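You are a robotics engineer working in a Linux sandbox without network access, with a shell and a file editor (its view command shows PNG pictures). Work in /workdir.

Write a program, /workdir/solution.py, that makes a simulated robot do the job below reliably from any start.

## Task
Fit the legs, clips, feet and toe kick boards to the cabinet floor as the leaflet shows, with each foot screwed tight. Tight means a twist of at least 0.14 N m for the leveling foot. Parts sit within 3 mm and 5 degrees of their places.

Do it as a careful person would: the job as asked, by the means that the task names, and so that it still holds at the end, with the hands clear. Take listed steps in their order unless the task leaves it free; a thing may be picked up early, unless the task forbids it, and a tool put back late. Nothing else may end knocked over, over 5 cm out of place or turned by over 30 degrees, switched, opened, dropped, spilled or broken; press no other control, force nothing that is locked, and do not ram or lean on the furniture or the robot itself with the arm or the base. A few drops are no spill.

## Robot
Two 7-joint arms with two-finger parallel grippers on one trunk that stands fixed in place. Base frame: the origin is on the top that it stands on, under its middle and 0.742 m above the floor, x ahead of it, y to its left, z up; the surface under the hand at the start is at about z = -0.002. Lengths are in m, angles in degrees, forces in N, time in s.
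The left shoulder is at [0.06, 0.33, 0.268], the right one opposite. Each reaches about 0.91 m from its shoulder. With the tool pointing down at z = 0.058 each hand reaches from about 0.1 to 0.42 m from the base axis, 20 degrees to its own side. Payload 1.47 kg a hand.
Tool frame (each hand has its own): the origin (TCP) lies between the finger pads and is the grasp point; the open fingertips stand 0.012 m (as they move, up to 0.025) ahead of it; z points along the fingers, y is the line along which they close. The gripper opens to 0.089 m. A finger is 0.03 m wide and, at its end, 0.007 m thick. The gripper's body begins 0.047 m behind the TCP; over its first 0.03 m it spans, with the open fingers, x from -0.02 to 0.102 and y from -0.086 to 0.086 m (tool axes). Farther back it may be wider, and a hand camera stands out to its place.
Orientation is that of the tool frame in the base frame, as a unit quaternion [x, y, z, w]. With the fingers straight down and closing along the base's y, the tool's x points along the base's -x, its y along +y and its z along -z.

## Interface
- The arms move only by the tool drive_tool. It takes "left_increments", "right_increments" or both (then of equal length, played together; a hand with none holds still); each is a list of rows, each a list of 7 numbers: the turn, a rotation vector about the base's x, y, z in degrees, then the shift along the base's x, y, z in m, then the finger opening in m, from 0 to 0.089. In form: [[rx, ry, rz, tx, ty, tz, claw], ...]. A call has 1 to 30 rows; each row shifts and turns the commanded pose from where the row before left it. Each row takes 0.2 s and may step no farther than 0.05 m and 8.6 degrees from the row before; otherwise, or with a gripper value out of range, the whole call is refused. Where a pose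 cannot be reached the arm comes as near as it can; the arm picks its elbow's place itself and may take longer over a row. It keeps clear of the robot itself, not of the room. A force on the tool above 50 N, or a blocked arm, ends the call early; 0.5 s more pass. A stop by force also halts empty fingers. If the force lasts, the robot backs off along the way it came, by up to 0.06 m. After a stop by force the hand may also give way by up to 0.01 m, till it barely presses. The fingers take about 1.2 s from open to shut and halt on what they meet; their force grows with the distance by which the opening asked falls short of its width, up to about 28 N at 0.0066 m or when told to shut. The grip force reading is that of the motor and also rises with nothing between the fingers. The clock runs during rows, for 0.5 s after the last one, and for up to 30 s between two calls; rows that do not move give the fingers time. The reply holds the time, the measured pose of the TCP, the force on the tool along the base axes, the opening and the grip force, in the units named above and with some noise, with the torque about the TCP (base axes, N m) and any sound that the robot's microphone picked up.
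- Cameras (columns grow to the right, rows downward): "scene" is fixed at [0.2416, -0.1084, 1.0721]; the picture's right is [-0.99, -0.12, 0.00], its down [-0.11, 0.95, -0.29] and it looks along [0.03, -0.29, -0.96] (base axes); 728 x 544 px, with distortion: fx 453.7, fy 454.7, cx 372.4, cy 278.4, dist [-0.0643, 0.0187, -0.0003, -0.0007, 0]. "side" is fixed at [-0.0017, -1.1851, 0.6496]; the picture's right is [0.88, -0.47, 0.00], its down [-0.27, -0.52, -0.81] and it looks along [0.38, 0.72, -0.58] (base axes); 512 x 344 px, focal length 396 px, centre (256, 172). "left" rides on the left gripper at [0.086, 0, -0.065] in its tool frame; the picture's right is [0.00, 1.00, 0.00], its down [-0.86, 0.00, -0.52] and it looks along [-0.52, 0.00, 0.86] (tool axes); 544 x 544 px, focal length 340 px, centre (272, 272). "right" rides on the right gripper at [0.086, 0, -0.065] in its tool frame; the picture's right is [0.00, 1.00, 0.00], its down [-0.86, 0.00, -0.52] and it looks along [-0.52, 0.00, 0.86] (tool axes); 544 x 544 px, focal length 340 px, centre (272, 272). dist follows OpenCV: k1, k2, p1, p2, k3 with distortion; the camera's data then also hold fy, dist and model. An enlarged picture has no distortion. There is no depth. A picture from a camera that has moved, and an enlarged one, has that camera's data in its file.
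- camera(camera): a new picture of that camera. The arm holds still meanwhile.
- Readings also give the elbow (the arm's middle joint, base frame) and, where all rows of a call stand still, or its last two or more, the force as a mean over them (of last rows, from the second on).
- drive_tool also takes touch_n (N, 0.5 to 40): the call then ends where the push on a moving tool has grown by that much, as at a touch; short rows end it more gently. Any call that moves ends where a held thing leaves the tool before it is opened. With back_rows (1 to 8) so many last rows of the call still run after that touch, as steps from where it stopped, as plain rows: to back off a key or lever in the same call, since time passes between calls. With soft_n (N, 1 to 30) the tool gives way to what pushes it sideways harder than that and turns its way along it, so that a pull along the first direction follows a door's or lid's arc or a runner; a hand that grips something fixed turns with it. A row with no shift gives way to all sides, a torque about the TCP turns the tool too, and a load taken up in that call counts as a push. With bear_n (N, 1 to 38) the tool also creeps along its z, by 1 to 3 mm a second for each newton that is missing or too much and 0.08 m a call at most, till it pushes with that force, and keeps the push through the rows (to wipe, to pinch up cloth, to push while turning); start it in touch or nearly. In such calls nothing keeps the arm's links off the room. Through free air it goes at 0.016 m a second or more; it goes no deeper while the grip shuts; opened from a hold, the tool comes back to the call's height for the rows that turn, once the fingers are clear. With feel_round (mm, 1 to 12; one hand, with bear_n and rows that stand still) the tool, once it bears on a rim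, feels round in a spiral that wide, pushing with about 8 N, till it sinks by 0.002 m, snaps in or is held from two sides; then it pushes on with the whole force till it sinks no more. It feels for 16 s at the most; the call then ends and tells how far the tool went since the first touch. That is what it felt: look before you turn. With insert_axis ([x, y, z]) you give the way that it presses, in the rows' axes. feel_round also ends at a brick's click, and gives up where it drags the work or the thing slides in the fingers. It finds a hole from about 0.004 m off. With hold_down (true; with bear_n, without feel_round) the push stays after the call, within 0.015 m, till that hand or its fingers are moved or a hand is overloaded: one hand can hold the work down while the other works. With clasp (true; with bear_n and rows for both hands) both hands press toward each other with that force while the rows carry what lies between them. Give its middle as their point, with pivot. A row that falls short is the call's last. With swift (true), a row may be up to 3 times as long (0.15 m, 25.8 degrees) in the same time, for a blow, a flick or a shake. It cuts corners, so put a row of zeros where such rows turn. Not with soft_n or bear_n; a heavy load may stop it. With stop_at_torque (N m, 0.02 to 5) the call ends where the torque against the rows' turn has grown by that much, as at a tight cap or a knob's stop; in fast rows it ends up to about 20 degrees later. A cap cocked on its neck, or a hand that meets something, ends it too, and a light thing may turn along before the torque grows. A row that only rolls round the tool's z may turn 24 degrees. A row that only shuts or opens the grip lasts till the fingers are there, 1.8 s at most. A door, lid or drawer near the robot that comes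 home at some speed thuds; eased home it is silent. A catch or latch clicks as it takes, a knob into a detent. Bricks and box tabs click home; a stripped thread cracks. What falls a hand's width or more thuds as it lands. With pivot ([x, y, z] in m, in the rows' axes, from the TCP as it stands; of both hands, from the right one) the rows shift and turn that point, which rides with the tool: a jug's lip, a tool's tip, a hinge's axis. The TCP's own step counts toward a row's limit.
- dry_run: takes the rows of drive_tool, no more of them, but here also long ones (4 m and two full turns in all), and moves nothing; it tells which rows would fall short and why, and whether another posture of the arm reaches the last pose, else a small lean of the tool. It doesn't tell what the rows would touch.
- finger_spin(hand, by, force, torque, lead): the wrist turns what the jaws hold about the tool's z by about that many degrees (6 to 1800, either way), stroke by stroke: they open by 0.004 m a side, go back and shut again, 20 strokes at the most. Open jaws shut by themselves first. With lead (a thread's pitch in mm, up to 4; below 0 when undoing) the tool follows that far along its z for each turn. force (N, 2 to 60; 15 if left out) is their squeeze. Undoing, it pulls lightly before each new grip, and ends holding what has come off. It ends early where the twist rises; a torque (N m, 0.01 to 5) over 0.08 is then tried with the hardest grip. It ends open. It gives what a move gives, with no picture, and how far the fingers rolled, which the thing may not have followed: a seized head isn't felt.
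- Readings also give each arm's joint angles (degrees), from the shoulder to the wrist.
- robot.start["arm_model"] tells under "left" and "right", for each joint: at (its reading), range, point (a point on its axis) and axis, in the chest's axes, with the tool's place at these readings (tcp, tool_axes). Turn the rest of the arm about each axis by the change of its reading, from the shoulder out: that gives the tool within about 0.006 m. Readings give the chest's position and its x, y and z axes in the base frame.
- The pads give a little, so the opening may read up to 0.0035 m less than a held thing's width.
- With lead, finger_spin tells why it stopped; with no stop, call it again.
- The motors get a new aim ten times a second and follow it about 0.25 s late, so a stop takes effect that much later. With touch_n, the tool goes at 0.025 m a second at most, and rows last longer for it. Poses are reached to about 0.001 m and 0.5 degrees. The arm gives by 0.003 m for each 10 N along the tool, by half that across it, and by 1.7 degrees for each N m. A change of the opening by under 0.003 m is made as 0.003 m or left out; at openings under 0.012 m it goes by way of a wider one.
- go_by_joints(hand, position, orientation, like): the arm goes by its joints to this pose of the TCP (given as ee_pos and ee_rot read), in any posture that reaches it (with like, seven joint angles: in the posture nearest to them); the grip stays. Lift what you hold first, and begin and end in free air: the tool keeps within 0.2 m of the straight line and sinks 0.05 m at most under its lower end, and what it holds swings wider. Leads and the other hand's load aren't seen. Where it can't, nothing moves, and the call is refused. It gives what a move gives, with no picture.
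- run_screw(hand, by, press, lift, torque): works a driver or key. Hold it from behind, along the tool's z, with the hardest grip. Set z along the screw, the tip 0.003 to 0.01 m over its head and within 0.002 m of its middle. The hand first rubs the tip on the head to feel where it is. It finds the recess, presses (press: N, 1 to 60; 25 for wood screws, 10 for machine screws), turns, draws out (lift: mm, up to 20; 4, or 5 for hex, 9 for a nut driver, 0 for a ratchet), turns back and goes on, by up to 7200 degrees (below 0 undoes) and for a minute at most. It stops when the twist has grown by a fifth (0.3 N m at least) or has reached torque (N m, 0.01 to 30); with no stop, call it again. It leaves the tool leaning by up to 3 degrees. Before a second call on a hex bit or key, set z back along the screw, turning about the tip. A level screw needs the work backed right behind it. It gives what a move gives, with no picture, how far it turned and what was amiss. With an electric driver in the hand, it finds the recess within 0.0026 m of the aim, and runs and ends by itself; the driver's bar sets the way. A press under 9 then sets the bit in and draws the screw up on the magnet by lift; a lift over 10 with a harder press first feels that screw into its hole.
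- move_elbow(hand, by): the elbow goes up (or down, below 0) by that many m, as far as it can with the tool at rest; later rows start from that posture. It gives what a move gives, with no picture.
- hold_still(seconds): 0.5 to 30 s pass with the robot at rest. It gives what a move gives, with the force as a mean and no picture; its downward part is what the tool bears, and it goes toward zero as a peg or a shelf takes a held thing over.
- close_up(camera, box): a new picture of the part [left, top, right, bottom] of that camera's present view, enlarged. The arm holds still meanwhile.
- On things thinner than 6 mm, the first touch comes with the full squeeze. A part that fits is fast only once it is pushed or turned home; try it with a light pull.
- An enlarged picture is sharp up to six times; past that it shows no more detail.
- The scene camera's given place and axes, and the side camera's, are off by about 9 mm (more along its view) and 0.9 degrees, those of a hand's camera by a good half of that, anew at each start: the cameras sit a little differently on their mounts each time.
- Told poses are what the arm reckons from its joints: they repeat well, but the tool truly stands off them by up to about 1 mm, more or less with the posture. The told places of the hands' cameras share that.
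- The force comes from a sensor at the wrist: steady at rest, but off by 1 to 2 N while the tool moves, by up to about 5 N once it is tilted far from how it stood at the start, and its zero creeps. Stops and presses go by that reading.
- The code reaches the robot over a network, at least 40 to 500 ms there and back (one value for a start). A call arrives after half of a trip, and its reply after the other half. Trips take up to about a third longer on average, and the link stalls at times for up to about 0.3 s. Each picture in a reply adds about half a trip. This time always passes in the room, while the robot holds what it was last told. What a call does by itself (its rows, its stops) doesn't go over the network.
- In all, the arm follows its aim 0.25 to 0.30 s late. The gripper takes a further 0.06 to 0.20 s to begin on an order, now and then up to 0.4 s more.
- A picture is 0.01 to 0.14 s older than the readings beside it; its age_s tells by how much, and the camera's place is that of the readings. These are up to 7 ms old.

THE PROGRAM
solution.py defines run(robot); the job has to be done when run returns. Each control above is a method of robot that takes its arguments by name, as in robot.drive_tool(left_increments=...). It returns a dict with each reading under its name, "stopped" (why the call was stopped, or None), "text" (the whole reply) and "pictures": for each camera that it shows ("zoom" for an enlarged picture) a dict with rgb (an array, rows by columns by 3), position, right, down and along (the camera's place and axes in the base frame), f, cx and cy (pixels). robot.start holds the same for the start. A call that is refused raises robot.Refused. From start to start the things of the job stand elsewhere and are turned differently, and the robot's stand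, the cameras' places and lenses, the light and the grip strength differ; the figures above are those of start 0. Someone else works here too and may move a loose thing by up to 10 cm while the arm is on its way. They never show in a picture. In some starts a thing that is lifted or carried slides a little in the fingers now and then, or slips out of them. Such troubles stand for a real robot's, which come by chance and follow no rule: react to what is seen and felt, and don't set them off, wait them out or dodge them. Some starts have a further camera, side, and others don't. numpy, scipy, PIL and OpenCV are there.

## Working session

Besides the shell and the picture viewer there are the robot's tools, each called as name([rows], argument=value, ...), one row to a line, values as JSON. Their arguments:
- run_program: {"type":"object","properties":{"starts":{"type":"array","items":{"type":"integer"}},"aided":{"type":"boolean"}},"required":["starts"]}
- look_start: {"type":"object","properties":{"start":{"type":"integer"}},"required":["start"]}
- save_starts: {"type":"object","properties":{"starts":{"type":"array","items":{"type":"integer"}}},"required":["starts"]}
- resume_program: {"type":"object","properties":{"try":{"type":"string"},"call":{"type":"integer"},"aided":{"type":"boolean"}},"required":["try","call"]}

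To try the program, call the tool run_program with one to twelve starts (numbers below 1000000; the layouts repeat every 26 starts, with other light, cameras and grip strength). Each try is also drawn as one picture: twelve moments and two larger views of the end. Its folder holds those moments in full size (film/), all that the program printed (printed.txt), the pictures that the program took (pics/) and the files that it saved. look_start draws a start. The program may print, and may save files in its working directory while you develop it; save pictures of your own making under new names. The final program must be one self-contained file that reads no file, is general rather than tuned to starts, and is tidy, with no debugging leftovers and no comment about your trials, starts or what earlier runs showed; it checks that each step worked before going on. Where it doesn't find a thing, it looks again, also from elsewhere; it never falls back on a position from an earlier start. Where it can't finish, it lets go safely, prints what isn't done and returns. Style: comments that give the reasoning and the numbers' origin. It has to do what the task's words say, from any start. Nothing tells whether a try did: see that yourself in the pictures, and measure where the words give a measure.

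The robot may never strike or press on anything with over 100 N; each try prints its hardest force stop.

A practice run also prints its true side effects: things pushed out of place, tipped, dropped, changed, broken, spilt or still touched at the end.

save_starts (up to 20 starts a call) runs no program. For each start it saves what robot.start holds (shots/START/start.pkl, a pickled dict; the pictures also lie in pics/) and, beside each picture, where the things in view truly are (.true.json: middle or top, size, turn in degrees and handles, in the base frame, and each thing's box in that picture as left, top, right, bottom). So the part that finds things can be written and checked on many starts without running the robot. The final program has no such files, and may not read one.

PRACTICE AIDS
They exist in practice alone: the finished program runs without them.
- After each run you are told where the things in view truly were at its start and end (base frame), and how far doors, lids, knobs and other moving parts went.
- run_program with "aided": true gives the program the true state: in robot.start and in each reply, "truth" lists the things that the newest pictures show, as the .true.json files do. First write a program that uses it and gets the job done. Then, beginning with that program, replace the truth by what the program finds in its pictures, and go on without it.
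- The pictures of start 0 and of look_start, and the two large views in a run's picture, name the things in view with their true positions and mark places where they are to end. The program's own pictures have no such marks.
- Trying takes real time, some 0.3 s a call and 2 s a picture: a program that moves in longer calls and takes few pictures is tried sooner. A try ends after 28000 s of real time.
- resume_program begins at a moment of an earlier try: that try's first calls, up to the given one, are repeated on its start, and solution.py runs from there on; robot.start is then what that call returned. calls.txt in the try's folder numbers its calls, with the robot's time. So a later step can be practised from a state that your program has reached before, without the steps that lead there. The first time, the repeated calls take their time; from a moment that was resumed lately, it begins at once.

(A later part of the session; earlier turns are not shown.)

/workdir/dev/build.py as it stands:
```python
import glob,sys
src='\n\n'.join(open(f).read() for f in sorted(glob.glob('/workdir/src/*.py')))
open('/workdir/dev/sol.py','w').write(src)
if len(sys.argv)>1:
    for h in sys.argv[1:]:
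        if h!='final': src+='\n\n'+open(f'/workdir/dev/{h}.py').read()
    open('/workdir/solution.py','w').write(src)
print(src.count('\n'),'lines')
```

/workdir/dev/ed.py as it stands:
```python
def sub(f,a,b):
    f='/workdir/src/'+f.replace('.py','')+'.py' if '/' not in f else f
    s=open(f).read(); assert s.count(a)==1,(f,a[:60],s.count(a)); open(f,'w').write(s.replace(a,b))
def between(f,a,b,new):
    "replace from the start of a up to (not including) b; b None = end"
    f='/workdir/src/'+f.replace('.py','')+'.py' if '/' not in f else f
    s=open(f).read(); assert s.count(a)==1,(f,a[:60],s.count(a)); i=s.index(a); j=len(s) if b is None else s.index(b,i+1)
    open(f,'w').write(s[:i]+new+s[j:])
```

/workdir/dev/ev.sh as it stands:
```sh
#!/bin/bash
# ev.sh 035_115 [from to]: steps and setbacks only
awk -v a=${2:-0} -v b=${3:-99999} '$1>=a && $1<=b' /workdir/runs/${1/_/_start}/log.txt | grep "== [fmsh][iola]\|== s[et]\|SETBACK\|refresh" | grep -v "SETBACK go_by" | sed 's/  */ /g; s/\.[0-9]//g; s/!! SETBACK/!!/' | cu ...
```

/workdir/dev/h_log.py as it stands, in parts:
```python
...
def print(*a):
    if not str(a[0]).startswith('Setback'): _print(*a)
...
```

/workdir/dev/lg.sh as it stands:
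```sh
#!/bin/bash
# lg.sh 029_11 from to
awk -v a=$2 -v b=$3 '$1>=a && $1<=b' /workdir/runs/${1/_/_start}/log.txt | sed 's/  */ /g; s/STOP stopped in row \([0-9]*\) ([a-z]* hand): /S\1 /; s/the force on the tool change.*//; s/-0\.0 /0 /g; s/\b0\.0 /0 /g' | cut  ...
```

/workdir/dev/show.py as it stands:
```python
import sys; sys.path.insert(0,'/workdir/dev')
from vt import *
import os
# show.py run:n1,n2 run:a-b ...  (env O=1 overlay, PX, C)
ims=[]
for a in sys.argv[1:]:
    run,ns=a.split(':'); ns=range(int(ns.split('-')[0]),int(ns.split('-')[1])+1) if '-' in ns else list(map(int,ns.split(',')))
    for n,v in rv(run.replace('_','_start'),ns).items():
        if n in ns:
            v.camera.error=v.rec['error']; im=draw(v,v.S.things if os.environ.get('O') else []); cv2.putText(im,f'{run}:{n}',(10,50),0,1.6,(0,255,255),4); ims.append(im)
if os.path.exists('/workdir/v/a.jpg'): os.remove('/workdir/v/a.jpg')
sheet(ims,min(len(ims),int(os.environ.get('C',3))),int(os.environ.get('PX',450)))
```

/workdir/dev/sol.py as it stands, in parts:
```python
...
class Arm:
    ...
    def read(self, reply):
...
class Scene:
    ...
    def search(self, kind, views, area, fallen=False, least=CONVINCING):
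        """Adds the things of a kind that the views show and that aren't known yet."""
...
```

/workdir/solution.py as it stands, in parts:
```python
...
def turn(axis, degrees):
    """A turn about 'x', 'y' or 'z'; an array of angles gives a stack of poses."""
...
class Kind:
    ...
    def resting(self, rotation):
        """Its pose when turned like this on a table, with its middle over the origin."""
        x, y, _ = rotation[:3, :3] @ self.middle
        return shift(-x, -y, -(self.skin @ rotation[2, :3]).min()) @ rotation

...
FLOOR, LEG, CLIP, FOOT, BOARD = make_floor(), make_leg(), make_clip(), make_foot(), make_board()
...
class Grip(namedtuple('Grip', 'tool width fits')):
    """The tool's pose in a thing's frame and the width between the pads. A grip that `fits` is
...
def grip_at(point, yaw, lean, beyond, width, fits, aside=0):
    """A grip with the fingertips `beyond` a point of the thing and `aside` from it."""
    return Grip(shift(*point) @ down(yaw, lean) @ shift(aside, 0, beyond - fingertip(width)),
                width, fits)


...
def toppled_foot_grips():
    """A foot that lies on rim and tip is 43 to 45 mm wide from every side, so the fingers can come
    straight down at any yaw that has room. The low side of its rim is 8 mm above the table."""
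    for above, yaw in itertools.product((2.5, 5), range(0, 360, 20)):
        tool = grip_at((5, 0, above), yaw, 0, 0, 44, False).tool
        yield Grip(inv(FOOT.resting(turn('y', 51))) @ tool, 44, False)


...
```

```bash
cd /workdir; grep -B6 "slipped" runs/057_start2/log.txt | sed 's/  */ /g' | cut -c1-150; cat dev/h_bdrop.py; python3 - <<'EOF'
import glob,re
for f in sorted(glob.glob('/workdir/runs/0*/log.txt')):
    if int(f.split('/')[3][:3])<41: continue
    L=open(f).read().split('\n')
    for i,l in enumerate(L):
        m=re.search(r'SETBACK a (board|foot) slipped',l)
        if m and not any('FORCED' in x for x in L[i-5:i]):
            print(f.split('/')[3],m[1],re.sub(' +',' ',L[i-1])[:75],'|',open(f.replace('log','printed')).read().strip().split('\n')[-1][:40])
EOF
```

```text
 398 750.1 hold m0.36 slid 0.0 step -0.0 -0.0 -0.0 0.0 true-est -1.9 -1.9 -0.7 tilt 52
 399 751.9 r go [147.7 -111.6 174.7|-74.7 t8.9] F 0.1 0.6 -0.3 T0.02 w43.2 
 401 753.2 hold m0.33 slid 0.0 step 0.0 -0.0 0.0 -0.0 true-est -1.8 -2.3 -0.2 tilt 53
 401 753.2 == set_down right [130.7 -104.6 1.9|-105.4 t49.6]
 402 754.8 r go [147.7 -111.7 174.6|-74.7 t8.7] F 0.0 0.4 0.0 T0.02 w43.2 
 404 759.1 r d28(-0.0 -0.4 -0.1 -140.0) to4 [147.5 -111.4 112.5|-74.7 t8.9] F 0.2 0.5 0.0 T0.02 w28.3 STOP stopped in row 13 (right hand): the held th
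 404 759.1 !! SETBACK a foot slipped out of the fingers
# ---- dev hook: forced board drops early in the lift
_DR=dict(rng=None,n=0)
_pk=Fitter.pick
def _pick(s,arm,thing,grip):
    if _DR['rng'] is None: _DR['rng']=np.random.default_rng(int(s.mover.robot.start['pictures']['right']['rgb'].sum()))
    r=_DR['rng']
    if thing.kind is not BOARD or thing.pose[2,2]<.98 or _DR['n']>=_MAXD or _DR.get(len(s.scene.free_seats(BOARD)),0)>=1+(_DR.get('at') is not None and apart(_DR['at'],thing.pose)<15): return _pk(s,arm,thing,grip)
    k=len(s.scene.free_seats(BOARD)); _DR[k]=_DR.get(k,0)+1; _DR['n']+=1; _DR['at']=thing.pose
    s.take_hold(arm,thing,grip); arm.held=thing; s.mover.rise(arm,r.uniform(85,130),pace=18)
    s.mover.drive(arm,moved(arm.tool,np.r_[thing.pose[:3,1]*r.normal(0,4),thing.pose[:3,0]*r.choice([-1,1])*r.uniform(3,9)]))
    _log('!! SETBACK FORCED DROP board',_p(thing.pose))
    s.mover.robot.drive_tool(**{arm.name+'_increments':[[0,0,0,0,0,0,.04]]*3})
    s.mover.fingers(arm,0)
Fitter.pick=_pick
_MAXD=3; PATIENCE=7
041_start209 board  578 1162.9 r d8(0.0 0.0 0.0 140.0) [374.3 -499.3 165.6|14.1 t0.5] F 1.2 -0 | All parts are fitted.
041_start217 foot  639 1248.1 r d8(0.0 0.0 0.0 140.0) [387.9 -350.7 166.0|-90.2 t50.5] F 0.3  | Not fitted: board (1 of them).
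041_start217 board  819 1618.9 l d8(0.0 0.0 0.0 140.0) [340.6 265.0 162.2|178.9 t0.5] F -0.6 1 | Not fitted: board (1 of them).
043_start227 board  583 1170.6 r d8(0.0 0.0 0.0 140.0) [69.4 -459.7 216.7|169.4 t29.7] F -0.4  | All parts are fitted.
043_start229 board  730 1387.0 r d8(0.0 0.0 0.0 140.0) [240.3 52.6 190.7|31.4 t0.4] F -0.5 0.8 | All parts are fitted.
044_start229 foot  625 1201.4 r d8(0.0 0.0 0.0 140.0) [365.0 -779.4 144.3|-179.9 t21.2] F -0. | All parts are fitted.
044_start266 foot  419 817.6 r d8(0.0 0.0 0.0 140.0) [158.1 -716.2 165.7|11.8 t0.3] F -0.3 0. | All parts are fitted.
044_start266 board  671 1318.8 r d8(0.0 0.0 0.0 140.0) [380.3 -562.2 166.1|-2.4 t0.1] F -0.3 0 | All parts are fitted.
044_start268 board  652 1371.0 r d8(0.0 0.0 0.0 140.0) [358.3 -424.4 164.6|13.6 t0.5] F -0.4 0 | All parts are fitted.
045_start273 foot  458 887.6 r go [143.5 -126.6 176.9|172.8 t37.9] F 0.2 -0.8 -0.6 T0.08 w12. | Not fitted: foot (1 of them), board (2 o
046_start287 foot  344 698.2 r go [277.1 -475.1 231.6|-31.2 t0.3] F -0.2 -0.9 0.1 T-0.01 w8.1 | All parts are fitted.
047_start290 foot  486 1013.5 r go [279.0 -269.7 269.7|-2.6 t0.1] F 0.5 -0.2 0.0 T0.01 w8.8 S | Not fitted: foot (1 of them), board (2 o
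047_start295 foot  635 1228.9 r d28(0.2 -0.1 0.1 -140.0) to4 [407.1 -374.5 139.3|-44.9 t12.3] | Not fitted: foot (1 of them), board (2 o
050_start308 foot  342 780.6 r d8(0.0 0.0 0.0 140.0) [476.3 -491.8 154.1|26.9 t0.2] F 0.0 -0. | Not fitted: board (1 of them).
050_start308 board  588 1394.6 r d8(0.0 0.0 0.0 140.0) [368.1 -297.8 174.2|-0.0 t0.3] F 0.0 -0 | Not fitted: board (1 of them).
050_start311 board  649 1373.1 r d6(0.0 0.0 0.0 100.0) [320.7 191.2 173.6|-0.3 t0.5] F 0.3 -0. | All parts are fitted.
050_start311 board  731 1532.2 r d8(0.0 0.0 0.0 140.0) [321.3 192.4 164.1|-0.0 t0.3] F -0.3 -0 | All parts are fitted.
050_start317 board  617 1362.9 r d7(0.0 0.0 0.0 119.3) [221.0 14.9 141.9|-0.2 t0.6] F -0.1 -0. | All parts are fitted.
052_start314 board  750 1601.2 r d8(0.0 0.0 0.0 140.0) [194.1 -22.6 126.9|-178.7 t0.4] F 0.5 0 | All parts are fitted.
052_start318 foot  314 623.9 r go [147.3 -468.2 206.4|40.5 t9.9] F -0.7 0.2 0.5 T-0.01 w32.6  | All parts are fitted.
052_start321 foot  384 757.5 l go [353.5 71.3 255.4|-144.8 t0.2] F 0.0 0.0 1.5 T0.03 w14.8 ST | All parts are fitted.
052_start322 foot  501 1115.5 r d8(0.0 0.0 0.0 140.0) [247.8 -595.0 114.6|12.0 t0.2] F -0.7 1 | All parts are fitted.
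052_start322 board  686 1527.9 r d6(0.0 0.0 0.0 90.5) [350.4 155.0 149.6|-0.2 t0.2] F -0.6 1.1 | All parts are fitted.
052_start322 board  709 1578.2 r d7(0.0 0.0 0.0 120.9) [349.9 161.4 161.9|1.0 t0.5] F -0.7 0.8 | All parts are fitted.
053_start324 foot  479 957.7 r d8(0.0 0.0 0.0 140.0) [474.5 -789.0 175.1|11.7 t0.1] F 0.3 1.8 | All parts are fitted.
056_start358 foot  555 1167.7 l d8(0.0 0.0 0.0 140.0) [132.9 41.7 121.6|56.3 t44.6] F 0.4 0.9 | Not fitted: foot (2 of them), board (2 o
057_start2 foot  404 759.1 r d28(-0.0 -0.4 -0.1 -140.0) to4 [147.5 -111.4 112.5|-74.7 t8.9] | PINCH 320 high FAIL a foot slipped out o
```

```bash
cd /workdir; cat > /tmp/e.py <<'EOF'
from ed import *
sub('70_grips','''    for above, yaw in itertools.product((2.5, 5), range(0, 360, 20)):
        tool = grip_at((5, 0, above), yaw, 0, 0, 44, False).tool
        yield Grip(inv(FOOT.resting(turn('y', 51))) @ tool, 44, False)''','''    for (above, aside), yaw in itertools.product(((2.5, 0), (5, 0), (4, 5), (4, -5)),
                                                 range(0, 360, 20)):
        grip = grip_at((5, 0, above), yaw, 0, 0, 44.5, False, aside)
        yield grip._replace(tool=inv(FOOT.resting(turn('y', 51))) @ grip.tool)''')
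sub('70_grips','is 43 to 45 mm wide','is 43 to 46 mm wide')
EOF
PYTHONPATH=dev python3 /tmp/e.py; python3 dev/build.py; awk 'length>100' src/*.py;  python3 dev/t_stuck.py 056_start357 325 -395 715 | tail -5| cut -c1-200
sed -e 's/_DR/_DB/g; s/_pk/_pkb/g; s/_pick/_pickb/g; s/_MAXD/_MAXB/g; s/; PATIENCE=7//' -i dev/h_bdrop.py; sed -i 's/^_MAXB=3/_MAXB=1/' dev/h_bdrop.py; sed -i 's/^_SEED,_BOARD,_MAXD,_PD=.*/_SEED,_BOARD,_MAXD,_PD=0,False,2,dict(leg=.08,clip=.08,foot=.5)/' dev/h_drop.py; python3 dev/build.py h_log h_drop h_bdrop; tail -4 solution.py; df -h . | tail -1; du -sh runs
```

```text
2347 lines
[('right', [158])]
direct 0s None
detour 1s ('foot', 'right', array([  76.36, -112.81,   -4.78]), array([-0.78,  0.  ,  0.63]))
towing 1s None
clearing 0s None
2468 lines
    s.mover.robot.drive_tool(**{arm.name+'_increments':[[0,0,0,0,0,0,.04]]*3})
    s.mover.fingers(arm,0)
Fitter.pick=_pickb
_MAXB=1
/dev/vda        252G  8.1G   74G  10% /
5.9G	runs
```

run_program(starts=[363,364,365,366,367,368,369,371,372,373], aided=true)

```text
start 363: the program ran to its end; ended at 1864 s after 828 calls; force stops 0; side effects: none; picture: runs/058_start363/film.png
truly, at the start (base frame, m): cabinet floor middle [0.301, -0.181, 0.014], turned -101.0 degrees; cabinet leg middle [0.093, -0.065, 0.037], turned 132.0 degrees; toe kick clip middle [0.064, -0.603, 0.001], turned 89.0 degrees; cabinet leg middle [0.087, 0.17, 0.037], turned -65.0 degrees; toe kick clip middle [0.015, -0.475, 0.001], turned -169.0 degrees; cabinet leg middle [0.339, 0.128, 0.037], turned 32.0 degrees; toe kick clip middle [0.159, -0.633, 0.001], turned -9.0 degrees; cabinet leg middle [0.422, -0.01, 0.037], turned 129.0 degrees; toe kick clip middle [0.357, -0.643, 0.001], turned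 30.0 degrees; toe kick board middle [0.284, 0.241, 0.039], turned -3.0 degrees; toe kick board middle [0.247, -0.428, 0.039], turned -5.0 degrees; leveling foot middle [0.27, -0.597, 0.012], turned 132.0 degrees; leveling foot middle [0.035, -0.132, 0.012], turned 18.0 degrees; leveling foot middle [0.292, -0.509, 0.017], turned -92.0 degrees; leveling foot middle [0.364, -0.512, 0.017], turned -92.0 degrees; leaflet middle [0.561, -0.004, 0.127], turned 85.0 degrees
truly, at the end (base frame, m): cabinet floor middle [0.302, -0.181, 0.014], turned -101.0 degrees; cabinet leg middle [0.37, -0.102, 0.058], turned -102.0 degrees; toe kick clip middle [0.257, -0.081, 0.04], turned -101.0 degrees; cabinet leg middle [0.267, -0.083, 0.058], turned -11.0 degrees; toe kick clip middle [0.346, -0.281, 0.04], turned 78.0 degrees; cabinet leg middle [0.336, -0.279, 0.058], turned 78.0 degrees; toe kick clip middle [0.224, -0.258, 0.04], turned -101.0 degrees; toe kick clip middle [0.38, -0.104, 0.04], turned 78.0 degrees; toe kick board middle [0.395, -0.199, 0.057], turned 79.0 degrees; toe kick board middle [0.209, -0.165, 0.057], turned -101.0 degrees; leveling foot middle [0.37, -0.102, 0.097], turned -141.0 degrees; leveling foot middle [0.234, -0.26, 0.097], turned -30.0 degrees; leveling foot middle [0.267, -0.083, 0.097], turned 96.0 degrees; leveling foot middle [0.336, -0.279, 0.097], turned -84.0 degrees
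All parts are fitted.

start 364: the program ran to its end; ended at 1412 s after 689 calls; force stops 0; side effects: none; picture: runs/058_start364/film.png
truly, at the start (base frame, m): cabinet floor middle [0.32, -0.337, 0.017], turned -90.0 degrees; cabinet leg middle [0.086, -0.201, 0.04], turned 29.0 degrees; toe kick clip middle [0.363, -0.825, 0.005], turned -104.0 degrees; cabinet leg middle [0.314, -0.07, 0.04], turned -90.0 degrees; toe kick clip middle [0.144, -0.527, 0.005], turned 143.0 degrees; cabinet leg middle [0.297, 0.017, 0.04], turned 16.0 degrees; toe kick clip middle [0.259, -0.791, 0.005], turned -30.0 degrees; cabinet leg middle [0.156, -0.091, 0.04], turned 37.0 degrees; toe kick clip middle [0.454, -0.785, 0.005], turned -35.0 degrees; toe kick board middle [0.328, -0.154, 0.048], turned -176.0 degrees; toe kick board middle [0.339, -0.53, 0.048], turned 3.0 degrees; leveling foot middle [0.197, -0.609, 0.019], turned -153.0 degrees; leveling foot middle [0.104, -0.663, 0.015], turned 11.0 degrees; leveling foot middle [0.233, -0.709, 0.015], turned -85.0 degrees; leveling foot middle [0.366, -0.72, 0.015], turned -25.0 degrees; leaflet middle [0.588, -0.132, 0.13], turned 91.0 degrees
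truly, at the end (base frame, m): cabinet floor middle [0.329, -0.335, 0.017], turned -89.0 degrees; cabinet leg middle [0.382, -0.424, 0.061], turned -89.0 degrees; toe kick clip middle [0.39, -0.244, 0.044], turned 90.0 degrees; cabinet leg middle [0.38, -0.244, 0.061], turned -90.0 degrees; toe kick clip middle [0.393, -0.424, 0.044], turned 91.0 degrees; cabinet leg middle [0.276, -0.246, 0.061], turned 90.0 degrees; toe kick clip middle [0.265, -0.246, 0.044], turned 90.0 degrees; cabinet leg middle [0.278, -0.426, 0.061], turned 0.0 degrees; toe kick clip middle [0.268, -0.426, 0.044], turned -90.0 degrees; toe kick board middle [0.236, -0.336, 0.061], turned -89.0 degrees; toe kick board middle [0.423, -0.334, 0.061], turned 91.0 degrees; leveling foot middle [0.38, -0.244, 0.101], turned 7.0 degrees; leveling foot middle [0.382, -0.424, 0.101], turned -172.0 degrees; leveling foot middle [0.278, -0.426, 0.101], turned -1.0 degrees; leveling foot middle [0.276, -0.246, 0.101], turned -5.0 degrees
All parts are fitted.

start 365: the program ran to its end; ended at 1563 s after 816 calls; force stops 0; side effects: none; picture: runs/058_start365/film.png
truly, at the start (base frame, m): cabinet floor middle [0.262, -0.21, 0.016], turned -3.0 degrees; cabinet leg middle [0.291, 0.104, 0.039], turned -173.0 degrees; toe kick clip middle [0.252, -0.585, 0.004], turned 4.0 degrees; cabinet leg middle [0.091, 0.11, 0.039], turned -59.0 degrees; toe kick clip middle [0.482, -0.57, 0.004], turned -75.0 degrees; cabinet leg middle [0.043, -0.112, 0.039], turned 177.0 degrees; toe kick clip middle [0.187, -0.552, 0.004], turned 11.0 degrees; cabinet leg middle [0.454, -0.153, 0.039], turned 105.0 degrees; toe kick clip middle [0.178, -0.667, 0.004], turned -50.0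 degrees; toe kick board middle [0.26, -0.038, 0.047], turned -172.0 degrees; toe kick board middle [0.362, -0.394, 0.047], turned 14.0 degrees; leveling foot middle [0.494, -0.507, 0.012], turned -108.0 degrees; leveling foot middle [0.183, -0.402, 0.014], turned 165.0 degrees; leveling foot middle [0.344, -0.559, 0.014], turned 85.0 degrees; leveling foot middle [0.44, -0.644, 0.014], turned 77.0 degrees; leaflet middle [0.572, 0.037, 0.13], turned 96.0 degrees
truly, at the end (base frame, m): cabinet floor middle [0.296, -0.199, 0.016], turned -4.0 degrees; cabinet leg middle [0.21, -0.141, 0.06], turned -4.0 degrees; toe kick clip middle [0.39, -0.142, 0.043], turned 176.0 degrees; cabinet leg middle [0.389, -0.153, 0.06], turned 87.0 degrees; toe kick clip middle [0.201, -0.255, 0.043], turned -6.0 degrees; cabinet leg middle [0.202, -0.245, 0.06], turned -96.0 degrees; toe kick clip middle [0.21, -0.13, 0.043], turned 176.0 degrees; cabinet leg middle [0.382, -0.257, 0.06], turned -96.0 degrees; toe kick clip middle [0.381, -0.267, 0.043], turned -6.0 degrees; toe kick board middle [0.287, -0.292, 0.06], turned -4.0 degrees; toe kick board middle [0.301, -0.105, 0.06], turned 176.0 degrees; leveling foot middle [0.389, -0.153, 0.1], turned 81.0 degrees; leveling foot middle [0.382, -0.257, 0.1], turned -114.0 degrees; leveling foot middle [0.202, -0.245, 0.1], turned 29.0 degrees; leveling foot middle [0.21, -0.141, 0.1], turned -96.0 degrees
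All parts are fitted.

start 366: the program ran to its end; ended at 1715 s after 858 calls; force stops 0; side effects: none; picture: runs/058_start366/film.png
truly, at the start (base frame, m): cabinet floor middle [0.369, -0.144, 0.016], turned -88.0 degrees; cabinet leg middle [0.155, 0.224, 0.039], turned -50.0 degrees; toe kick clip middle [0.357, -0.544, 0.004], turned -15.0 degrees; cabinet leg middle [0.087, 0.058, 0.039], turned 39.0 degrees; toe kick clip middle [0.195, -0.341, 0.004], turned 5.0 degrees; cabinet leg middle [0.351, 0.222, 0.039], turned -164.0 degrees; toe kick clip middle [0.449, -0.585, 0.004], turned 111.0 degrees; cabinet leg middle [0.438, 0.213, 0.039], turned 113.0 degrees; toe kick clip middle [0.5, -0.494, 0.004], turned 11.0 degrees; toe kick board middle [0.333, 0.09, 0.047], turned 170.0 degrees; toe kick board middle [0.371, -0.312, 0.047], turned 5.0 degrees; leveling foot middle [0.214, -0.55, 0.014], turned -36.0 degrees; leveling foot middle [0.187, -0.109, 0.014], turned -137.0 degrees; leveling foot middle [0.412, -0.367, 0.018], turned 5.0 degrees; leveling foot middle [0.494, -0.41, 0.019], turned -84.0 degrees; foot holder middle [0.386, -0.421, 0.01], turned -84.0 degrees
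truly, at the end (base frame, m): cabinet floor middle [0.369, -0.146, 0.016], turned -88.0 degrees; cabinet leg middle [0.418, -0.054, 0.06], turned -90.0 degrees; toe kick clip middle [0.309, -0.237, 0.043], turned -90.0 degrees; cabinet leg middle [0.319, -0.237, 0.06], turned 91.0 degrees; toe kick clip middle [0.434, -0.234, 0.043], turned 91.0 degrees; cabinet leg middle [0.314, -0.057, 0.06], turned 91.0 degrees; toe kick clip middle [0.429, -0.054, 0.043], turned 90.0 degrees; cabinet leg middle [0.424, -0.234, 0.06], turned 1.0 degrees; toe kick clip middle [0.304, -0.057, 0.043], turned -89.0 degrees; toe kick board middle [0.463, -0.143, 0.06], turned 92.0 degrees; toe kick board middle [0.275, -0.148, 0.06], turned -89.0 degrees; leveling foot middle [0.319, -0.237, 0.099], turned 142.0 degrees; leveling foot middle [0.424, -0.234, 0.099], turned -95.0 degrees; leveling foot middle [0.314, -0.057, 0.099], turned 72.0 degrees; leveling foot middle [0.418, -0.054, 0.099], turned -93.0 degrees; short brown tile middle [0.176, 0.524, 0.002], turned -88.0 degrees
All parts are fitted.

start 367: the program ran to its end; ended at 1750 s after 987 calls; force stops 0; side effects: kick foot0 on the floor; picture: runs/058_start367/film.png
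truly, at the start (base frame, m): cabinet floor middle [0.359, -0.209, 0.018], turned -91.0 degrees; cabinet leg middle [0.18, -0.141, 0.041], turned -175.0 degrees; toe kick clip middle [0.192, -0.62, 0.006], turned 81.0 degrees; cabinet leg middle [0.093, -0.131, 0.041], turned -32.0 degrees; toe kick clip middle [0.171, -0.301, 0.006], turned 94.0 degrees; cabinet leg middle [0.314, 0.187, 0.041], turned 39.0 degrees; toe kick clip middle [0.301, -0.672, 0.006], turned 111.0 degrees; cabinet leg middle [0.086, 0.098, 0.041], turned 170.0 degrees; toe kick clip middle [0.275, -0.596, 0.006], turned -99.0 degrees; toe kick board middle [0.314, 0.017, 0.049], turned -165.0 degrees; toe kick board middle [0.359, -0.404, 0.049], turned -2.0 degrees; leveling foot middle [0.076, -0.458, 0.016], turned -165.0 degrees; leveling foot middle [0.47, -0.598, 0.016], turned -12.0 degrees; leveling foot middle [0.189, -0.479, 0.016], turned 92.0 degrees; leveling foot middle [0.473, -0.496, 0.021], turned -83.0 degrees; leaflet middle [0.589, 0.001, 0.131], turned 93.0 degrees
truly, at the end (base frame, m): cabinet floor middle [0.36, -0.209, 0.018], turned -91.0 degrees; cabinet leg middle [0.41, -0.299, 0.062], turned -92.0 degrees; toe kick clip middle [0.299, -0.117, 0.045], turned -91.0 degrees; cabinet leg middle [0.306, -0.298, 0.062], turned -3.0 degrees; toe kick clip middle [0.421, -0.3, 0.045], turned 87.0 degrees; cabinet leg middle [0.309, -0.118, 0.062], turned -91.0 degrees; toe kick clip middle [0.423, -0.12, 0.045], turned 87.0 degrees; cabinet leg middle [0.413, -0.119, 0.062], turned -2.0 degrees; toe kick clip middle [0.296, -0.298, 0.045], turned -92.0 degrees; toe kick board middle [0.311, 0.027, 0.05], turned -165.0 degrees; toe kick board middle [0.359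, -0.404, 0.049], turned -2.0 degrees; leveling foot middle [-3.499, -0.658, -0.719], turned 164.0 degrees; leveling foot middle [0.413, -0.119, 0.101], turned 160.0 degrees; leveling foot middle [0.41, -0.299, 0.101], turned 104.0 degrees; leveling foot middle [0.306, -0.298, 0.101], turned 0.0 degrees
Not fitted: foot (1 of them), board (2 of them).

start 368: the program ran to its end; ended at 1545 s after 773 calls; force stops 0; side effects: none; picture: runs/058_start368/film.png
truly, at the start (base frame, m): cabinet floor middle [0.311, -0.362, 0.014], turned -93.0 degrees; cabinet leg middle [0.397, -0.117, 0.037], turned 71.0 degrees; toe kick clip middle [0.149, -0.754, 0.002], turned 5.0 degrees; cabinet leg middle [0.265, -0.086, 0.037], turned -167.0 degrees; toe kick clip middle [0.319, -0.787, 0.002], turned 88.0 degrees; cabinet leg middle [0.384, -0.054, 0.037], turned -4.0 degrees; toe kick clip middle [0.232, -0.784, 0.002], turned -58.0 degrees; cabinet leg middle [0.438, -0.203, 0.037], turned 159.0 degrees; toe kick clip middle [0.389, -0.849, 0.002], turned -3.0 degrees; toe kick board middle [0.164, -0.058, 0.04], turned 72.0 degrees; toe kick board middle [0.312, -0.547, 0.045], turned -15.0 degrees; leveling foot middle [0.036, -0.434, 0.012], turned 124.0 degrees; leveling foot middle [0.081, -0.603, 0.012], turned 93.0 degrees; leveling foot middle [0.324, -0.689, 0.009], turned 29.0 degrees; leveling foot middle [0.068, -0.747, 0.012], turned -57.0 degrees; board stand middle [0.327, -0.172, 0.003], turned -3.0 degrees
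truly, at the end (base frame, m): cabinet floor middle [0.326, -0.362, 0.014], turned -92.0 degrees; cabinet leg middle [0.271, -0.45, 0.058], turned 87.0 degrees; toe kick clip middle [0.261, -0.45, 0.041], turned -93.0 degrees; cabinet leg middle [0.375, -0.454, 0.058], turned -92.0 degrees; toe kick clip middle [0.267, -0.27, 0.041], turned -93.0 degrees; cabinet leg middle [0.381, -0.274, 0.058], turned -2.0 degrees; toe kick clip middle [0.385, -0.454, 0.041], turned 87.0 degrees; cabinet leg middle [0.277, -0.271, 0.058], turned 178.0 degrees; toe kick clip middle [0.392, -0.275, 0.041], turned 88.0 degrees; toe kick board middle [0.42, -0.365, 0.058], turned 88.0 degrees; toe kick board middle [0.232, -0.358, 0.058], turned -92.0 degrees; leveling foot middle [0.375, -0.454, 0.097], turned -38.0 degrees; leveling foot middle [0.277, -0.27, 0.097], turned -10.0 degrees; leveling foot middle [0.271, -0.45, 0.097], turned 141.0 degrees; leveling foot middle [0.381, -0.274, 0.097], turned 57.0 degrees
All parts are fitted.

start 369: the program ran to its end; ended at 1708 s after 837 calls; force stops 0; side effects: none; picture: runs/058_start369/film.png
truly, at the start (base frame, m): cabinet floor middle [0.348, -0.359, 0.013], turned -85.0 degrees; cabinet leg middle [0.415, -0.079, 0.036], turned -79.0 degrees; toe kick clip middle [0.194, -0.788, 0.0], turned -110.0 degrees; cabinet leg middle [0.216, 0.037, 0.036], turned 48.0 degrees; toe kick clip middle [0.086, -0.717, 0.0], turned -174.0 degrees; cabinet leg middle [0.139, -0.219, 0.036], turned 20.0 degrees; toe kick clip middle [0.13, -0.498, 0.0], turned -178.0 degrees; cabinet leg middle [0.359, -0.042, 0.036], turned 42.0 degrees; toe kick clip middle [0.448, -0.788, 0.0], turned 26.0 degrees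; toe kick board middle [0.194, -0.066, 0.038], turned 1.0 degrees; toe kick board middle [0.34, -0.55, 0.043], turned 11.0 degrees; leveling foot middle [0.277, -0.742, 0.011], turned 106.0 degrees; leveling foot middle [0.343, -0.737, 0.011], turned -84.0 degrees; leveling foot middle [0.397, -0.66, 0.016], turned -89.0 degrees; leveling foot middle [0.469, -0.658, 0.016], turned -89.0 degrees; leaflet middle [0.584, -0.136, 0.126], turned 92.0 degrees
truly, at the end (base frame, m): cabinet floor middle [0.349, -0.359, 0.013], turned -85.0 degrees; cabinet leg middle [0.306, -0.454, 0.057], turned -84.0 degrees; toe kick clip middle [0.42, -0.442, 0.039], turned 95.0 degrees; cabinet leg middle [0.409, -0.443, 0.057], turned 95.0 degrees; toe kick clip middle [0.403, -0.263, 0.039], turned 95.0 degrees; cabinet leg middle [0.289, -0.274, 0.057], turned 96.0 degrees; toe kick clip middle [0.296, -0.454, 0.039], turned -85.0 degrees; cabinet leg middle [0.393, -0.264, 0.057], turned 95.0 degrees; toe kick clip middle [0.279, -0.275, 0.039], turned -85.0 degrees; toe kick board middle [0.255, -0.369, 0.056], turned -85.0 degrees; toe kick board middle [0.443, -0.349, 0.056], turned 95.0 degrees; leveling foot middle [0.289, -0.274, 0.096], turned -47.0 degrees; leveling foot middle [0.306, -0.454, 0.096], turned -128.0 degrees; leveling foot middle [0.409, -0.443, 0.096], turned 17.0 degrees; leveling foot middle [0.393, -0.264, 0.096], turned -80.0 degrees
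All parts are fitted.

start 371: the program ran to its end; ended at 1396 s after 725 calls; force stops 0; side effects: none; picture: runs/058_start371/film.png
truly, at the start (base frame, m): cabinet floor middle [0.335, -0.095, 0.017], turned -86.0 degrees; cabinet leg middle [0.16, -0.141, 0.04], turned -57.0 degrees; toe kick clip middle [0.341, -0.548, 0.005], turned -170.0 degrees; cabinet leg middle [0.336, 0.173, 0.04], turned 120.0 degrees; toe kick clip middle [0.214, -0.534, 0.005], turned -49.0 degrees; cabinet leg middle [0.339, 0.247, 0.04], turned 132.0 degrees; toe kick clip middle [0.408, -0.53, 0.005], turned 101.0 degrees; cabinet leg middle [0.151, 0.139, 0.04], turned -25.0 degrees; toe kick clip middle [0.481, -0.458, 0.005], turned -2.0 degrees; toe kick board middle [0.314, 0.1, 0.048], turned -176.0 degrees; toe kick board middle [0.301, -0.28, 0.048], turned 12.0 degrees; leveling foot middle [0.095, -0.52, 0.015], turned -91.0 degrees; leveling foot middle [0.416, -0.456, 0.015], turned 4.0 degrees; leveling foot middle [0.167, -0.412, 0.013], turned -34.0 degrees; leveling foot middle [0.421, -0.391, 0.02], turned -84.0 degrees; leaflet middle [0.559, 0.123, 0.131], turned 97.0 degrees
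truly, at the end (base frame, m): cabinet floor middle [0.337, -0.094, 0.017], turned -86.0 degrees; cabinet leg middle [0.395, -0.18, 0.061], turned 3.0 degrees; toe kick clip middle [0.269, -0.009, 0.044], turned -85.0 degrees; cabinet leg middle [0.279, -0.008, 0.061], turned 95.0 degrees; toe kick clip middle [0.406, -0.18, 0.044], turned 94.0 degrees; cabinet leg middle [0.291, -0.188, 0.061], turned 4.0 degrees; toe kick clip middle [0.393, 0.0, 0.044], turned 94.0 degrees; cabinet leg middle [0.383, -0.001, 0.061], turned -86.0 degrees; toe kick clip middle [0.281, -0.189, 0.044], turned -86.0 degrees; toe kick board middle [0.244, -0.103, 0.061], turned -86.0 degrees; toe kick board middle [0.432, -0.087, 0.061], turned 94.0 degrees; leveling foot middle [0.395, -0.18, 0.101], turned 44.0 degrees; leveling foot middle [0.291, -0.188, 0.101], turned -5.0 degrees; leveling foot middle [0.279, -0.008, 0.101], turned 76.0 degrees; leveling foot middle [0.383, -0.001, 0.101], turned 6.0 degrees; short brown tile middle [0.14, 0.533, 0.003], turned -86.0 degrees
All parts are fitted.

start 372: the program ran to its end; ended at 1570 s after 784 calls; force stops 0; side effects: none; picture: runs/058_start372/film.png
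truly, at the start (base frame, m): cabinet floor middle [0.336, -0.209, 0.011], turned -77.0 degrees; cabinet leg middle [0.102, -0.195, 0.034], turned -139.0 degrees; toe kick clip middle [0.117, -0.588, -0.001], turned 6.0 degrees; cabinet leg middle [0.085, -0.007, 0.034], turned -82.0 degrees; toe kick clip middle [0.357, -0.6, -0.001], turned 0.0 degrees; cabinet leg middle [0.325, 0.111, 0.034], turned 130.0 degrees; toe kick clip middle [0.213, -0.682, -0.001], turned -40.0 degrees; cabinet leg middle [0.148, 0.103, 0.034], turned -162.0 degrees; toe kick clip middle [0.434, -0.631, -0.001], turned -139.0 degrees; toe kick board middle [0.295, -0.03, 0.042], turned -178.0 degrees; toe kick board middle [0.357, -0.417, 0.042], turned 14.0 degrees; leveling foot middle [0.127, -0.426, 0.009], turned -169.0 degrees; leveling foot middle [0.168, -0.284, 0.009], turned -91.0 degrees; leveling foot middle [0.29, -0.594, 0.009], turned -161.0 degrees; leveling foot middle [0.479, -0.481, 0.014], turned -84.0 degrees; leaflet middle [0.566, 0.032, 0.124], turned 96.0 degrees
truly, at the end (base frame, m): cabinet floor middle [0.337, -0.208, 0.011], turned -77.0 degrees; cabinet leg middle [0.408, -0.284, 0.055], turned 12.0 degrees; toe kick clip middle [0.296, -0.309, 0.038], turned -79.0 degrees; cabinet leg middle [0.368, -0.108, 0.055], turned 13.0 degrees; toe kick clip middle [0.418, -0.282, 0.038], turned 102.0 degrees; cabinet leg middle [0.267, -0.131, 0.055], turned 12.0 degrees; toe kick clip middle [0.256, -0.133, 0.038], turned -78.0 degrees; cabinet leg middle [0.306, -0.307, 0.055], turned -79.0 degrees; toe kick clip middle [0.379, -0.106, 0.038], turned 103.0 degrees; toe kick board middle [0.246, -0.227, 0.055], turned -77.0 degrees; toe kick board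 middle [0.429, -0.187, 0.055], turned 103.0 degrees; leveling foot middle [0.267, -0.131, 0.094], turned 170.0 degrees; leveling foot middle [0.408, -0.284, 0.094], turned -101.0 degrees; leveling foot middle [0.368, -0.108, 0.094], turned -60.0 degrees; leveling foot middle [0.306, -0.307, 0.094], turned 103.0 degrees
All parts are fitted.

start 373: the program ran to its end; ended at 3968 s after 1787 calls; force stops 0; side effects: kick foot1 on the floor; picture: runs/058_start373/film.png
truly, at the start (base frame, m): cabinet floor middle [0.327, 0.033, 0.013], turned -89.0 degrees; cabinet leg middle [0.093, -0.027, 0.036], turned -45.0 degrees; toe kick clip middle [0.115, -0.218, 0.0], turned -63.0 degrees; cabinet leg middle [0.202, 0.351, 0.036], turned 89.0 degrees; toe kick clip middle [0.365, -0.418, 0.0], turned 90.0 degrees; cabinet leg middle [0.323, 0.476, 0.036], turned -90.0 degrees; toe kick clip middle [0.323, -0.324, 0.0], turned 97.0 degrees; cabinet leg middle [0.133, 0.185, 0.036], turned -6.0 degrees; toe kick clip middle [0.202, -0.398, 0.0], turned 119.0 degrees; toe kick board middle [0.342, 0.257, 0.043], turned 178.0 degrees; toe kick board middle [0.329, -0.164, 0.043], turned 3.0 degrees; leveling foot middle [0.127, -0.103, 0.011], turned 0.0 degrees; leveling foot middle [0.448, -0.419, 0.011], turned -50.0 degrees; leveling foot middle [0.382, -0.26, 0.016], turned -89.0 degrees; leveling foot middle [0.447, -0.196, 0.015], turned -176.0 degrees; leaflet middle [0.606, -0.208, 0.126], turned -85.0 degrees
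truly, at the end (base frame, m): cabinet floor middle [0.327, 0.034, 0.013], turned -89.0 degrees; cabinet leg middle [0.277, -0.057, 0.057], turned -89.0 degrees; toe kick clip middle [0.152, -0.027, 0.017], turned 90.0 degrees; cabinet leg middle [0.272, 0.123, 0.057], turned -89.0 degrees; toe kick clip middle [0.387, 0.126, 0.04], turned 90.0 degrees; cabinet leg middle [0.142, -0.027, 0.036], turned 180.0 degrees; toe kick clip middle [0.266, -0.058, 0.04], turned -88.0 degrees; cabinet leg middle [0.376, 0.126, 0.057], turned -90.0 degrees; toe kick clip middle [0.272, 0.134, 0.039], turned 2.0 degrees; toe kick board middle [0.342, 0.257, 0.043], turned 178.0 degrees; toe kick board middle [0.326, -0.104, 0.042], turned 2.0 degrees; leveling foot middle [0.376, 0.126, 0.096], turned 177.0 degrees; leveling foot middle [0.32, -0.439, -0.729], turned -97.0 degrees; leveling foot middle [0.508, -0.333, 0.008], turned -61.0 degrees; leveling foot middle [0.109, 0.113, 0.011], turned 36.0 degrees; short brown tile middle [0.217, 0.696, -0.002], turned -92.0 degrees
Not fitted: leg (2 of them), clip (4 of them), foot (4 of them), board (2 of them).
```

```bash
cd /workdir; python3 dev/build.py final; W=170 bash dev/ev.sh 058_373 | awk '/DROP|slipped|!!/{f=1} f' | grep -v "set_in" | head -70
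```

```text
2347 lines
165 !! a leg is not where it was
181 refresh 4 views; gone new
181 == fit_part left leg[92 -27 -5|45 t0] g0 [-90 52 21|0 t0]
193 !! a leg slipped out of the fingers
206 refresh 4 views; gone new leg[283 63 26|-66 t89]
213 == move_aside left leg[283 63 26|-66 t89] g11 [79 82 9|45 t90]
229 == set_down left [79 82 9|45 t90]
235 == fit_part left leg[79 82 9|45 t90] g8 [-90 52 21|0 t0]
256 == fit_part right clip[354 -418 -5|-0 t0] g0 [-90 -52 39|-90 t0]
272 !! the hand has no room at the clip
272 == set_down right [99 112 -5|0 t0]
290 refresh 4 views; gone new
290 == fit_part left clip[99 112 -5|0 t0] g0 [90 -52 39|-90 t0]
316 == fit_part right clip[192 -405 -4|29 t1] g3 [-90 -52 39|-90 t0]
328 !! a clip slipped out of the fingers
341 refresh 4 views; gone new clip[201 -419 -5|-120 t0]
341 == fit_part right clip[201 -419 -5|-120 t0] g24 [-90 -52 39|-90 t0]
367 == move_aside right clip[125 -213 -5|-153 t0] g72 [102 105 -5|45 t0]
380 == set_down right [102 105 -5|45 t0]
386 == fit_part left clip[102 105 -5|45 t0] g0 [90 52 39|90 t0]
412 == move_aside right clip[313 -326 -5|7 t0] g66 [99 112 -5|0 t0]
429 == set_down right [99 112 -5|0 t0]
435 == fit_part left clip[99 112 -5|0 t0] g0 [-90 52 39|90 t0]
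442 !! a clip is not where it was
455 refresh 4 views; gone new
455 == fit_part left clip[98 120 -5|0 t0] g0 [-90 52 39|90 t0]
478 == fit_part right foot[380 -257 -2|0 t7] g15 [-90 -52 86|0 t0]
493 !! FORCED DROP foot [389 -186 170|36 t5]
495 !! a foot slipped out of the fingers
508 refresh 4 views; gone board[329 -174 -0|1 t0] new board[329 -145 -3|2 t0] foot[511 -287 -2|-140 t51]
508 == fit_part left foot[126 -102 -5|11 t0] g0 [90 -52 86|0 t0]
531 == finish left foot[375 124 89|91 t0] g0 [90 -52 86|0 t0]
578 == fit_part right foot[449 -418 -5|0 t0] g0 [-90 -52 86|0 t0]
591 !! FORCED DROP foot [465 -301 162|0 t0]
593 !! a foot slipped out of the fingers
606 refresh 4 views; gone board[329 -145 -3|2 t0] foot[511 -287 -2|-140 t51] board stand[328 -171 -5|2 t0] new board[329 -162 0|2 t11] board stand[329 -162 -5|2 t0] foot[
656 refresh 19 views; gone new
669 refresh 4 views; gone new
685 refresh 4 views; gone new
685 == move_aside right foot[449 -214 16|-84 t90] g21 [96 -107 -2|0 t51]
701 == set_down right [96 -107 -2|0 t51]
707 == fit_part left foot[96 -107 -2|180 t51] g4 [90 52 86|0 t0]
725 !! a cabinet floor is not where it was
725 == set_down left [109 112 -5|0 t0]
743 refresh 4 views; gone leg[271 110 15|90 t0] leg[379 -67 15|91 t0] clip[271 110 34|-178 t0] foot[375 112 79|91 t0] clip[379 -67 33|1 t0] new leg[379 -56 15|1 t0] leg[2
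791 refresh 19 views; gone leg[375 111 15|91 t0] clip[375 111 33|1 t0] clip[274 -71 32|-178 t0] leg[274 -71 14|91 t0] board[328 -162 0|2 t11] clip[15 278 35|-56 t88] new 
803 refresh 4 views; gone new
818 refresh 4 views; gone leg[130 348 41|135 t69] new leg[276 -65 14|91 t0]S
833 refresh 4 views; gone new foot[-13 -132 157|-168 t4]
833 == move_aside right leg[379 -56 15|1 t0] g0 [110 -107 -5|0 t0]
846 == set_down right [110 -107 -5|0 t0]
852 == move_aside left leg[271 121 15|90 t0] g0 [300 402 -5|0 t0]
871 == set_down left [300 402 -5|0 t0]
877 == fit_part left leg[110 -107 -5|0 t0] g0 [90 -52 21|0 t0]
890 !! the hand met something on its way down
891 == set_down left [110 -107 -5|0 t0]
909 refresh 4 views; gone new clip[275 -58 33|-177 t0]S foot[375 124 79|91 t0]S clip[117 -115 7|57 t30]
957 refresh 19 views; gone board stand[328 -162 -5|2 t0] clip[117 -115 7|57 t30] new board stand[325 -120 -5|2 t0] clip[303 402 13|90 t0]
972 refresh 4 views; gone new
986 refresh 4 views; gone new
986 == fit_part left leg[110 -107 -5|-2 t0] g0 [90 52 21|0 t0]
2150 fit_part left leg[303 403 -5|1 t0] g0 [-90 -52 21|0 t0]
2190 no leg can be found and reached
2212 4 views; gone new
2296 19 views; gone foot[-13 -132 157|-168 t4] clip[303 402 13|90 t0] new
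2349 4 views; gone new clip[272 122 32|-88 t0] foot[392 123 32|-171 t27]
2400 4 views; gone new clip[96 -370 14|-11 t90]
2436 4 views; gone foot[376 125 79|91 t0] foot[392 123 32|-171 t27] new foot[376 125 79|91 t0]S
2483 4 views; gone clip[96 -370 14|-11 t90] new
2523 4 views; gone new
```

```bash
cd /workdir; for s in 363 364 365 366 367 368 369 371 372; do echo "= $s"; W=110 bash dev/ev.sh 058_$s | grep "!!" | grep -v "slipped out" | head -12; done
```

```text
= 363
189 !! a clip is not where it was
215 !! the hand has no room at the clip
264 !! FORCED DROP clip [351 -220 168|133 t0]
364 !! FORCED DROP foot [329 -442 165|-134 t0]
591 !! the hand has no room at the foot
707 !! FORCED DROP board [245 -442 124|-4 t7]
= 364
203 !! FORCED DROP clip [299 -465 192|-168 t1]
314 !! FORCED DROP foot [382 -425 226|-176 t0]
615 !! FORCED DROP board [328 -154 123|-175 t8]
= 365
467 !! FORCED DROP foot [464 -267 209|-66 t1]
578 !! the hand has no room at the foot
642 !! a foot is not where it was
708 !! FORCED DROP board [365 -408 100|13 t7]
= 366
371 !! FORCED DROP clip [233 -76 149|-18 t3]
732 !! FORCED DROP board [370 -313 109|5 t6]
796 !! the hand has no room at the board
= 367
182 !! a cabinet floor is not where it was
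270 !! FORCED DROP leg [309 -64 167|68 t1]
406 !! FORCED DROP foot [336 -430 235|41 t5]
700 !! no foot can be found and reached
797 !! no foot can be found and reached
817 !! a foot is not where it was
910 !! no foot can be found and reached
984 !! a foot is not where it was
= 368
247 !! a clip is not where it was
296 !! FORCED DROP foot [360 -479 218|-168 t0]
324 !! FORCED DROP foot [358 -518 212|-151 t0]
594 !! a foot is not where it was
664 !! FORCED DROP board [312 -549 129|-15 t5]
= 369
274 !! FORCED DROP foot [408 -446 221|-174 t0]
296 !! a foot is not where it was
569 !! a foot is not where it was
591 !! FORCED DROP foot [288 -478 166|-61 t45]
725 !! FORCED DROP board [194 -79 83|0 t6]
= 371
150 !! FORCED DROP leg [395 -178 163|93 t0]
413 !! FORCED DROP foot [291 -189 227|93 t0]
649 !! FORCED DROP board [311 126 108|-176 t9]
= 372
128 !! FORCED DROP leg [344 -249 174|89 t0]
253 !! FORCED DROP clip [409 -297 172|8 t0]
379 !! a clip is not where it was
675 !! FORCED DROP board [295 -31 110|-177 t5]
```

```bash
cd /workdir; W=330 bash dev/lg.sh 058_373 716 743 | grep -v " go \[\|^[0-9]* [lr] d" ; O=1 PX=420 C=4 python3 dev/show.py 058_373:719-743
```

```text
717 confirm foot True m0.58 step 2.4 0.4 0 0 0 0 true-est 0.7 -0.1 -1.0 tilt 51
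719 confirm foot True m0.56 step 0.2 0.1 0 0 0 -0.1 true-est 0.5 -0.2 -1.0 tilt 51
725 hold m0.61 slid 1.4 step -0.5 0.2 -0.8 -1.0 true-est -0.5 0 -1.3 tilt 1
725 confirm cabinet floor False m0.10 step 0 0 0 0 0 0 true-est 8.8 9.8 -0.6 tilt 0
725 !! SETBACK a cabinet floor is not where it was
725 == set_down left [109.9 112.7 -5.9|0 t0.0]
743 confirm cabinet floor True m0.33 step 8.1 -2.1 0 0 0 0 true-est 0.7 11.9 -0.6 tilt 0
743 confirm foot False m0.07 step 0 0 0 0 0 0 true-est -3.4 191.8 -1.6 tilt 0
743 confirm foot False m0.10 step 0 0 0 0 0 0 true-est 101.2 193.9 -1.6 tilt 0
743 confirm foot False m0.06 step 0 0 0 0 0 0 true-est 104.8 13.9 -1.6 tilt 0
743 confirm board True m0.59 step 0.2 0.3 0 0 0 0 true-est 0.5 0.1 -1.1 tilt 0
743 confirm leg False m0.08 step 0 0 0 0 0 0 true-est 0.4 11.8 -0.8 tilt 0
743 confirm leg False m0.08 step 0 0 0 0 0 0 true-est 0.3 12.6 -1.3 tilt 0
743 confirm foot False m0.07 step 0 0 0 0 0 0 true-est 0.6 11.6 -1.1 tilt 0
743 confirm foot True m0.61 step -1.1 -0.5 0 0 0 0 true-est 0.1 0.7 -0.6 tilt 0
743 confirm leg True m0.11 step 0 0 0 0 0 0 true-est 0.3 12.2 -0.3 tilt 0
743 confirm leg False m0.08 step 0 0 0 0 0 0 true-est 0.6 12.8 -0.6 tilt 0
743 confirm leg False m0.09 step 0 0 0 0 0 0 true-est 0.8 12.0 -0.6 tilt 0
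743 confirm clip False m0.03 step 0 0 0 0 0 0 true-est 1.2 12.6 -1.1 tilt 180
743 confirm clip False m0.09 step 0 0 0 0 0 0 true-est 1.2 12.2 -1.1 tilt 0
743 confirm foot False m0.07 step 0 0 0 0 0 0 true-est -3.4 191.8 -1.6 tilt 0
743 confirm foot False m0.10 step 0 0 0 0 0 0 true-est 101.2 193.9 -1.6 tilt 0
743 confirm foot False m0.08 step 0 0 0 0 0 0 true-est 0.3 11.8 -1.6 tilt 0
743 confirm foot False m0.06 step 0 0 0 0 0 0 true-est 104.8 13.9 -1.6 tilt 0
743 refresh 4 views; gone leg[271.6 110.2 15.3|90.6 t0.0] leg[379.7 -67.6 15.8|91.9 t0.0] clip[271.4 110.0 34.0|-178.5 t0.0] foot[375.4 112.3 79.6|91.2 t0.0] clip[379.4 -67.6 33.1|1.7 t0.0] new leg[379.8 -56.3 15.1|1.2 t0.5] leg[271.4 121.9 15.1|90.3 t0.2] clip[15.4 278.8 35.2|-56.8 t88.0]
```

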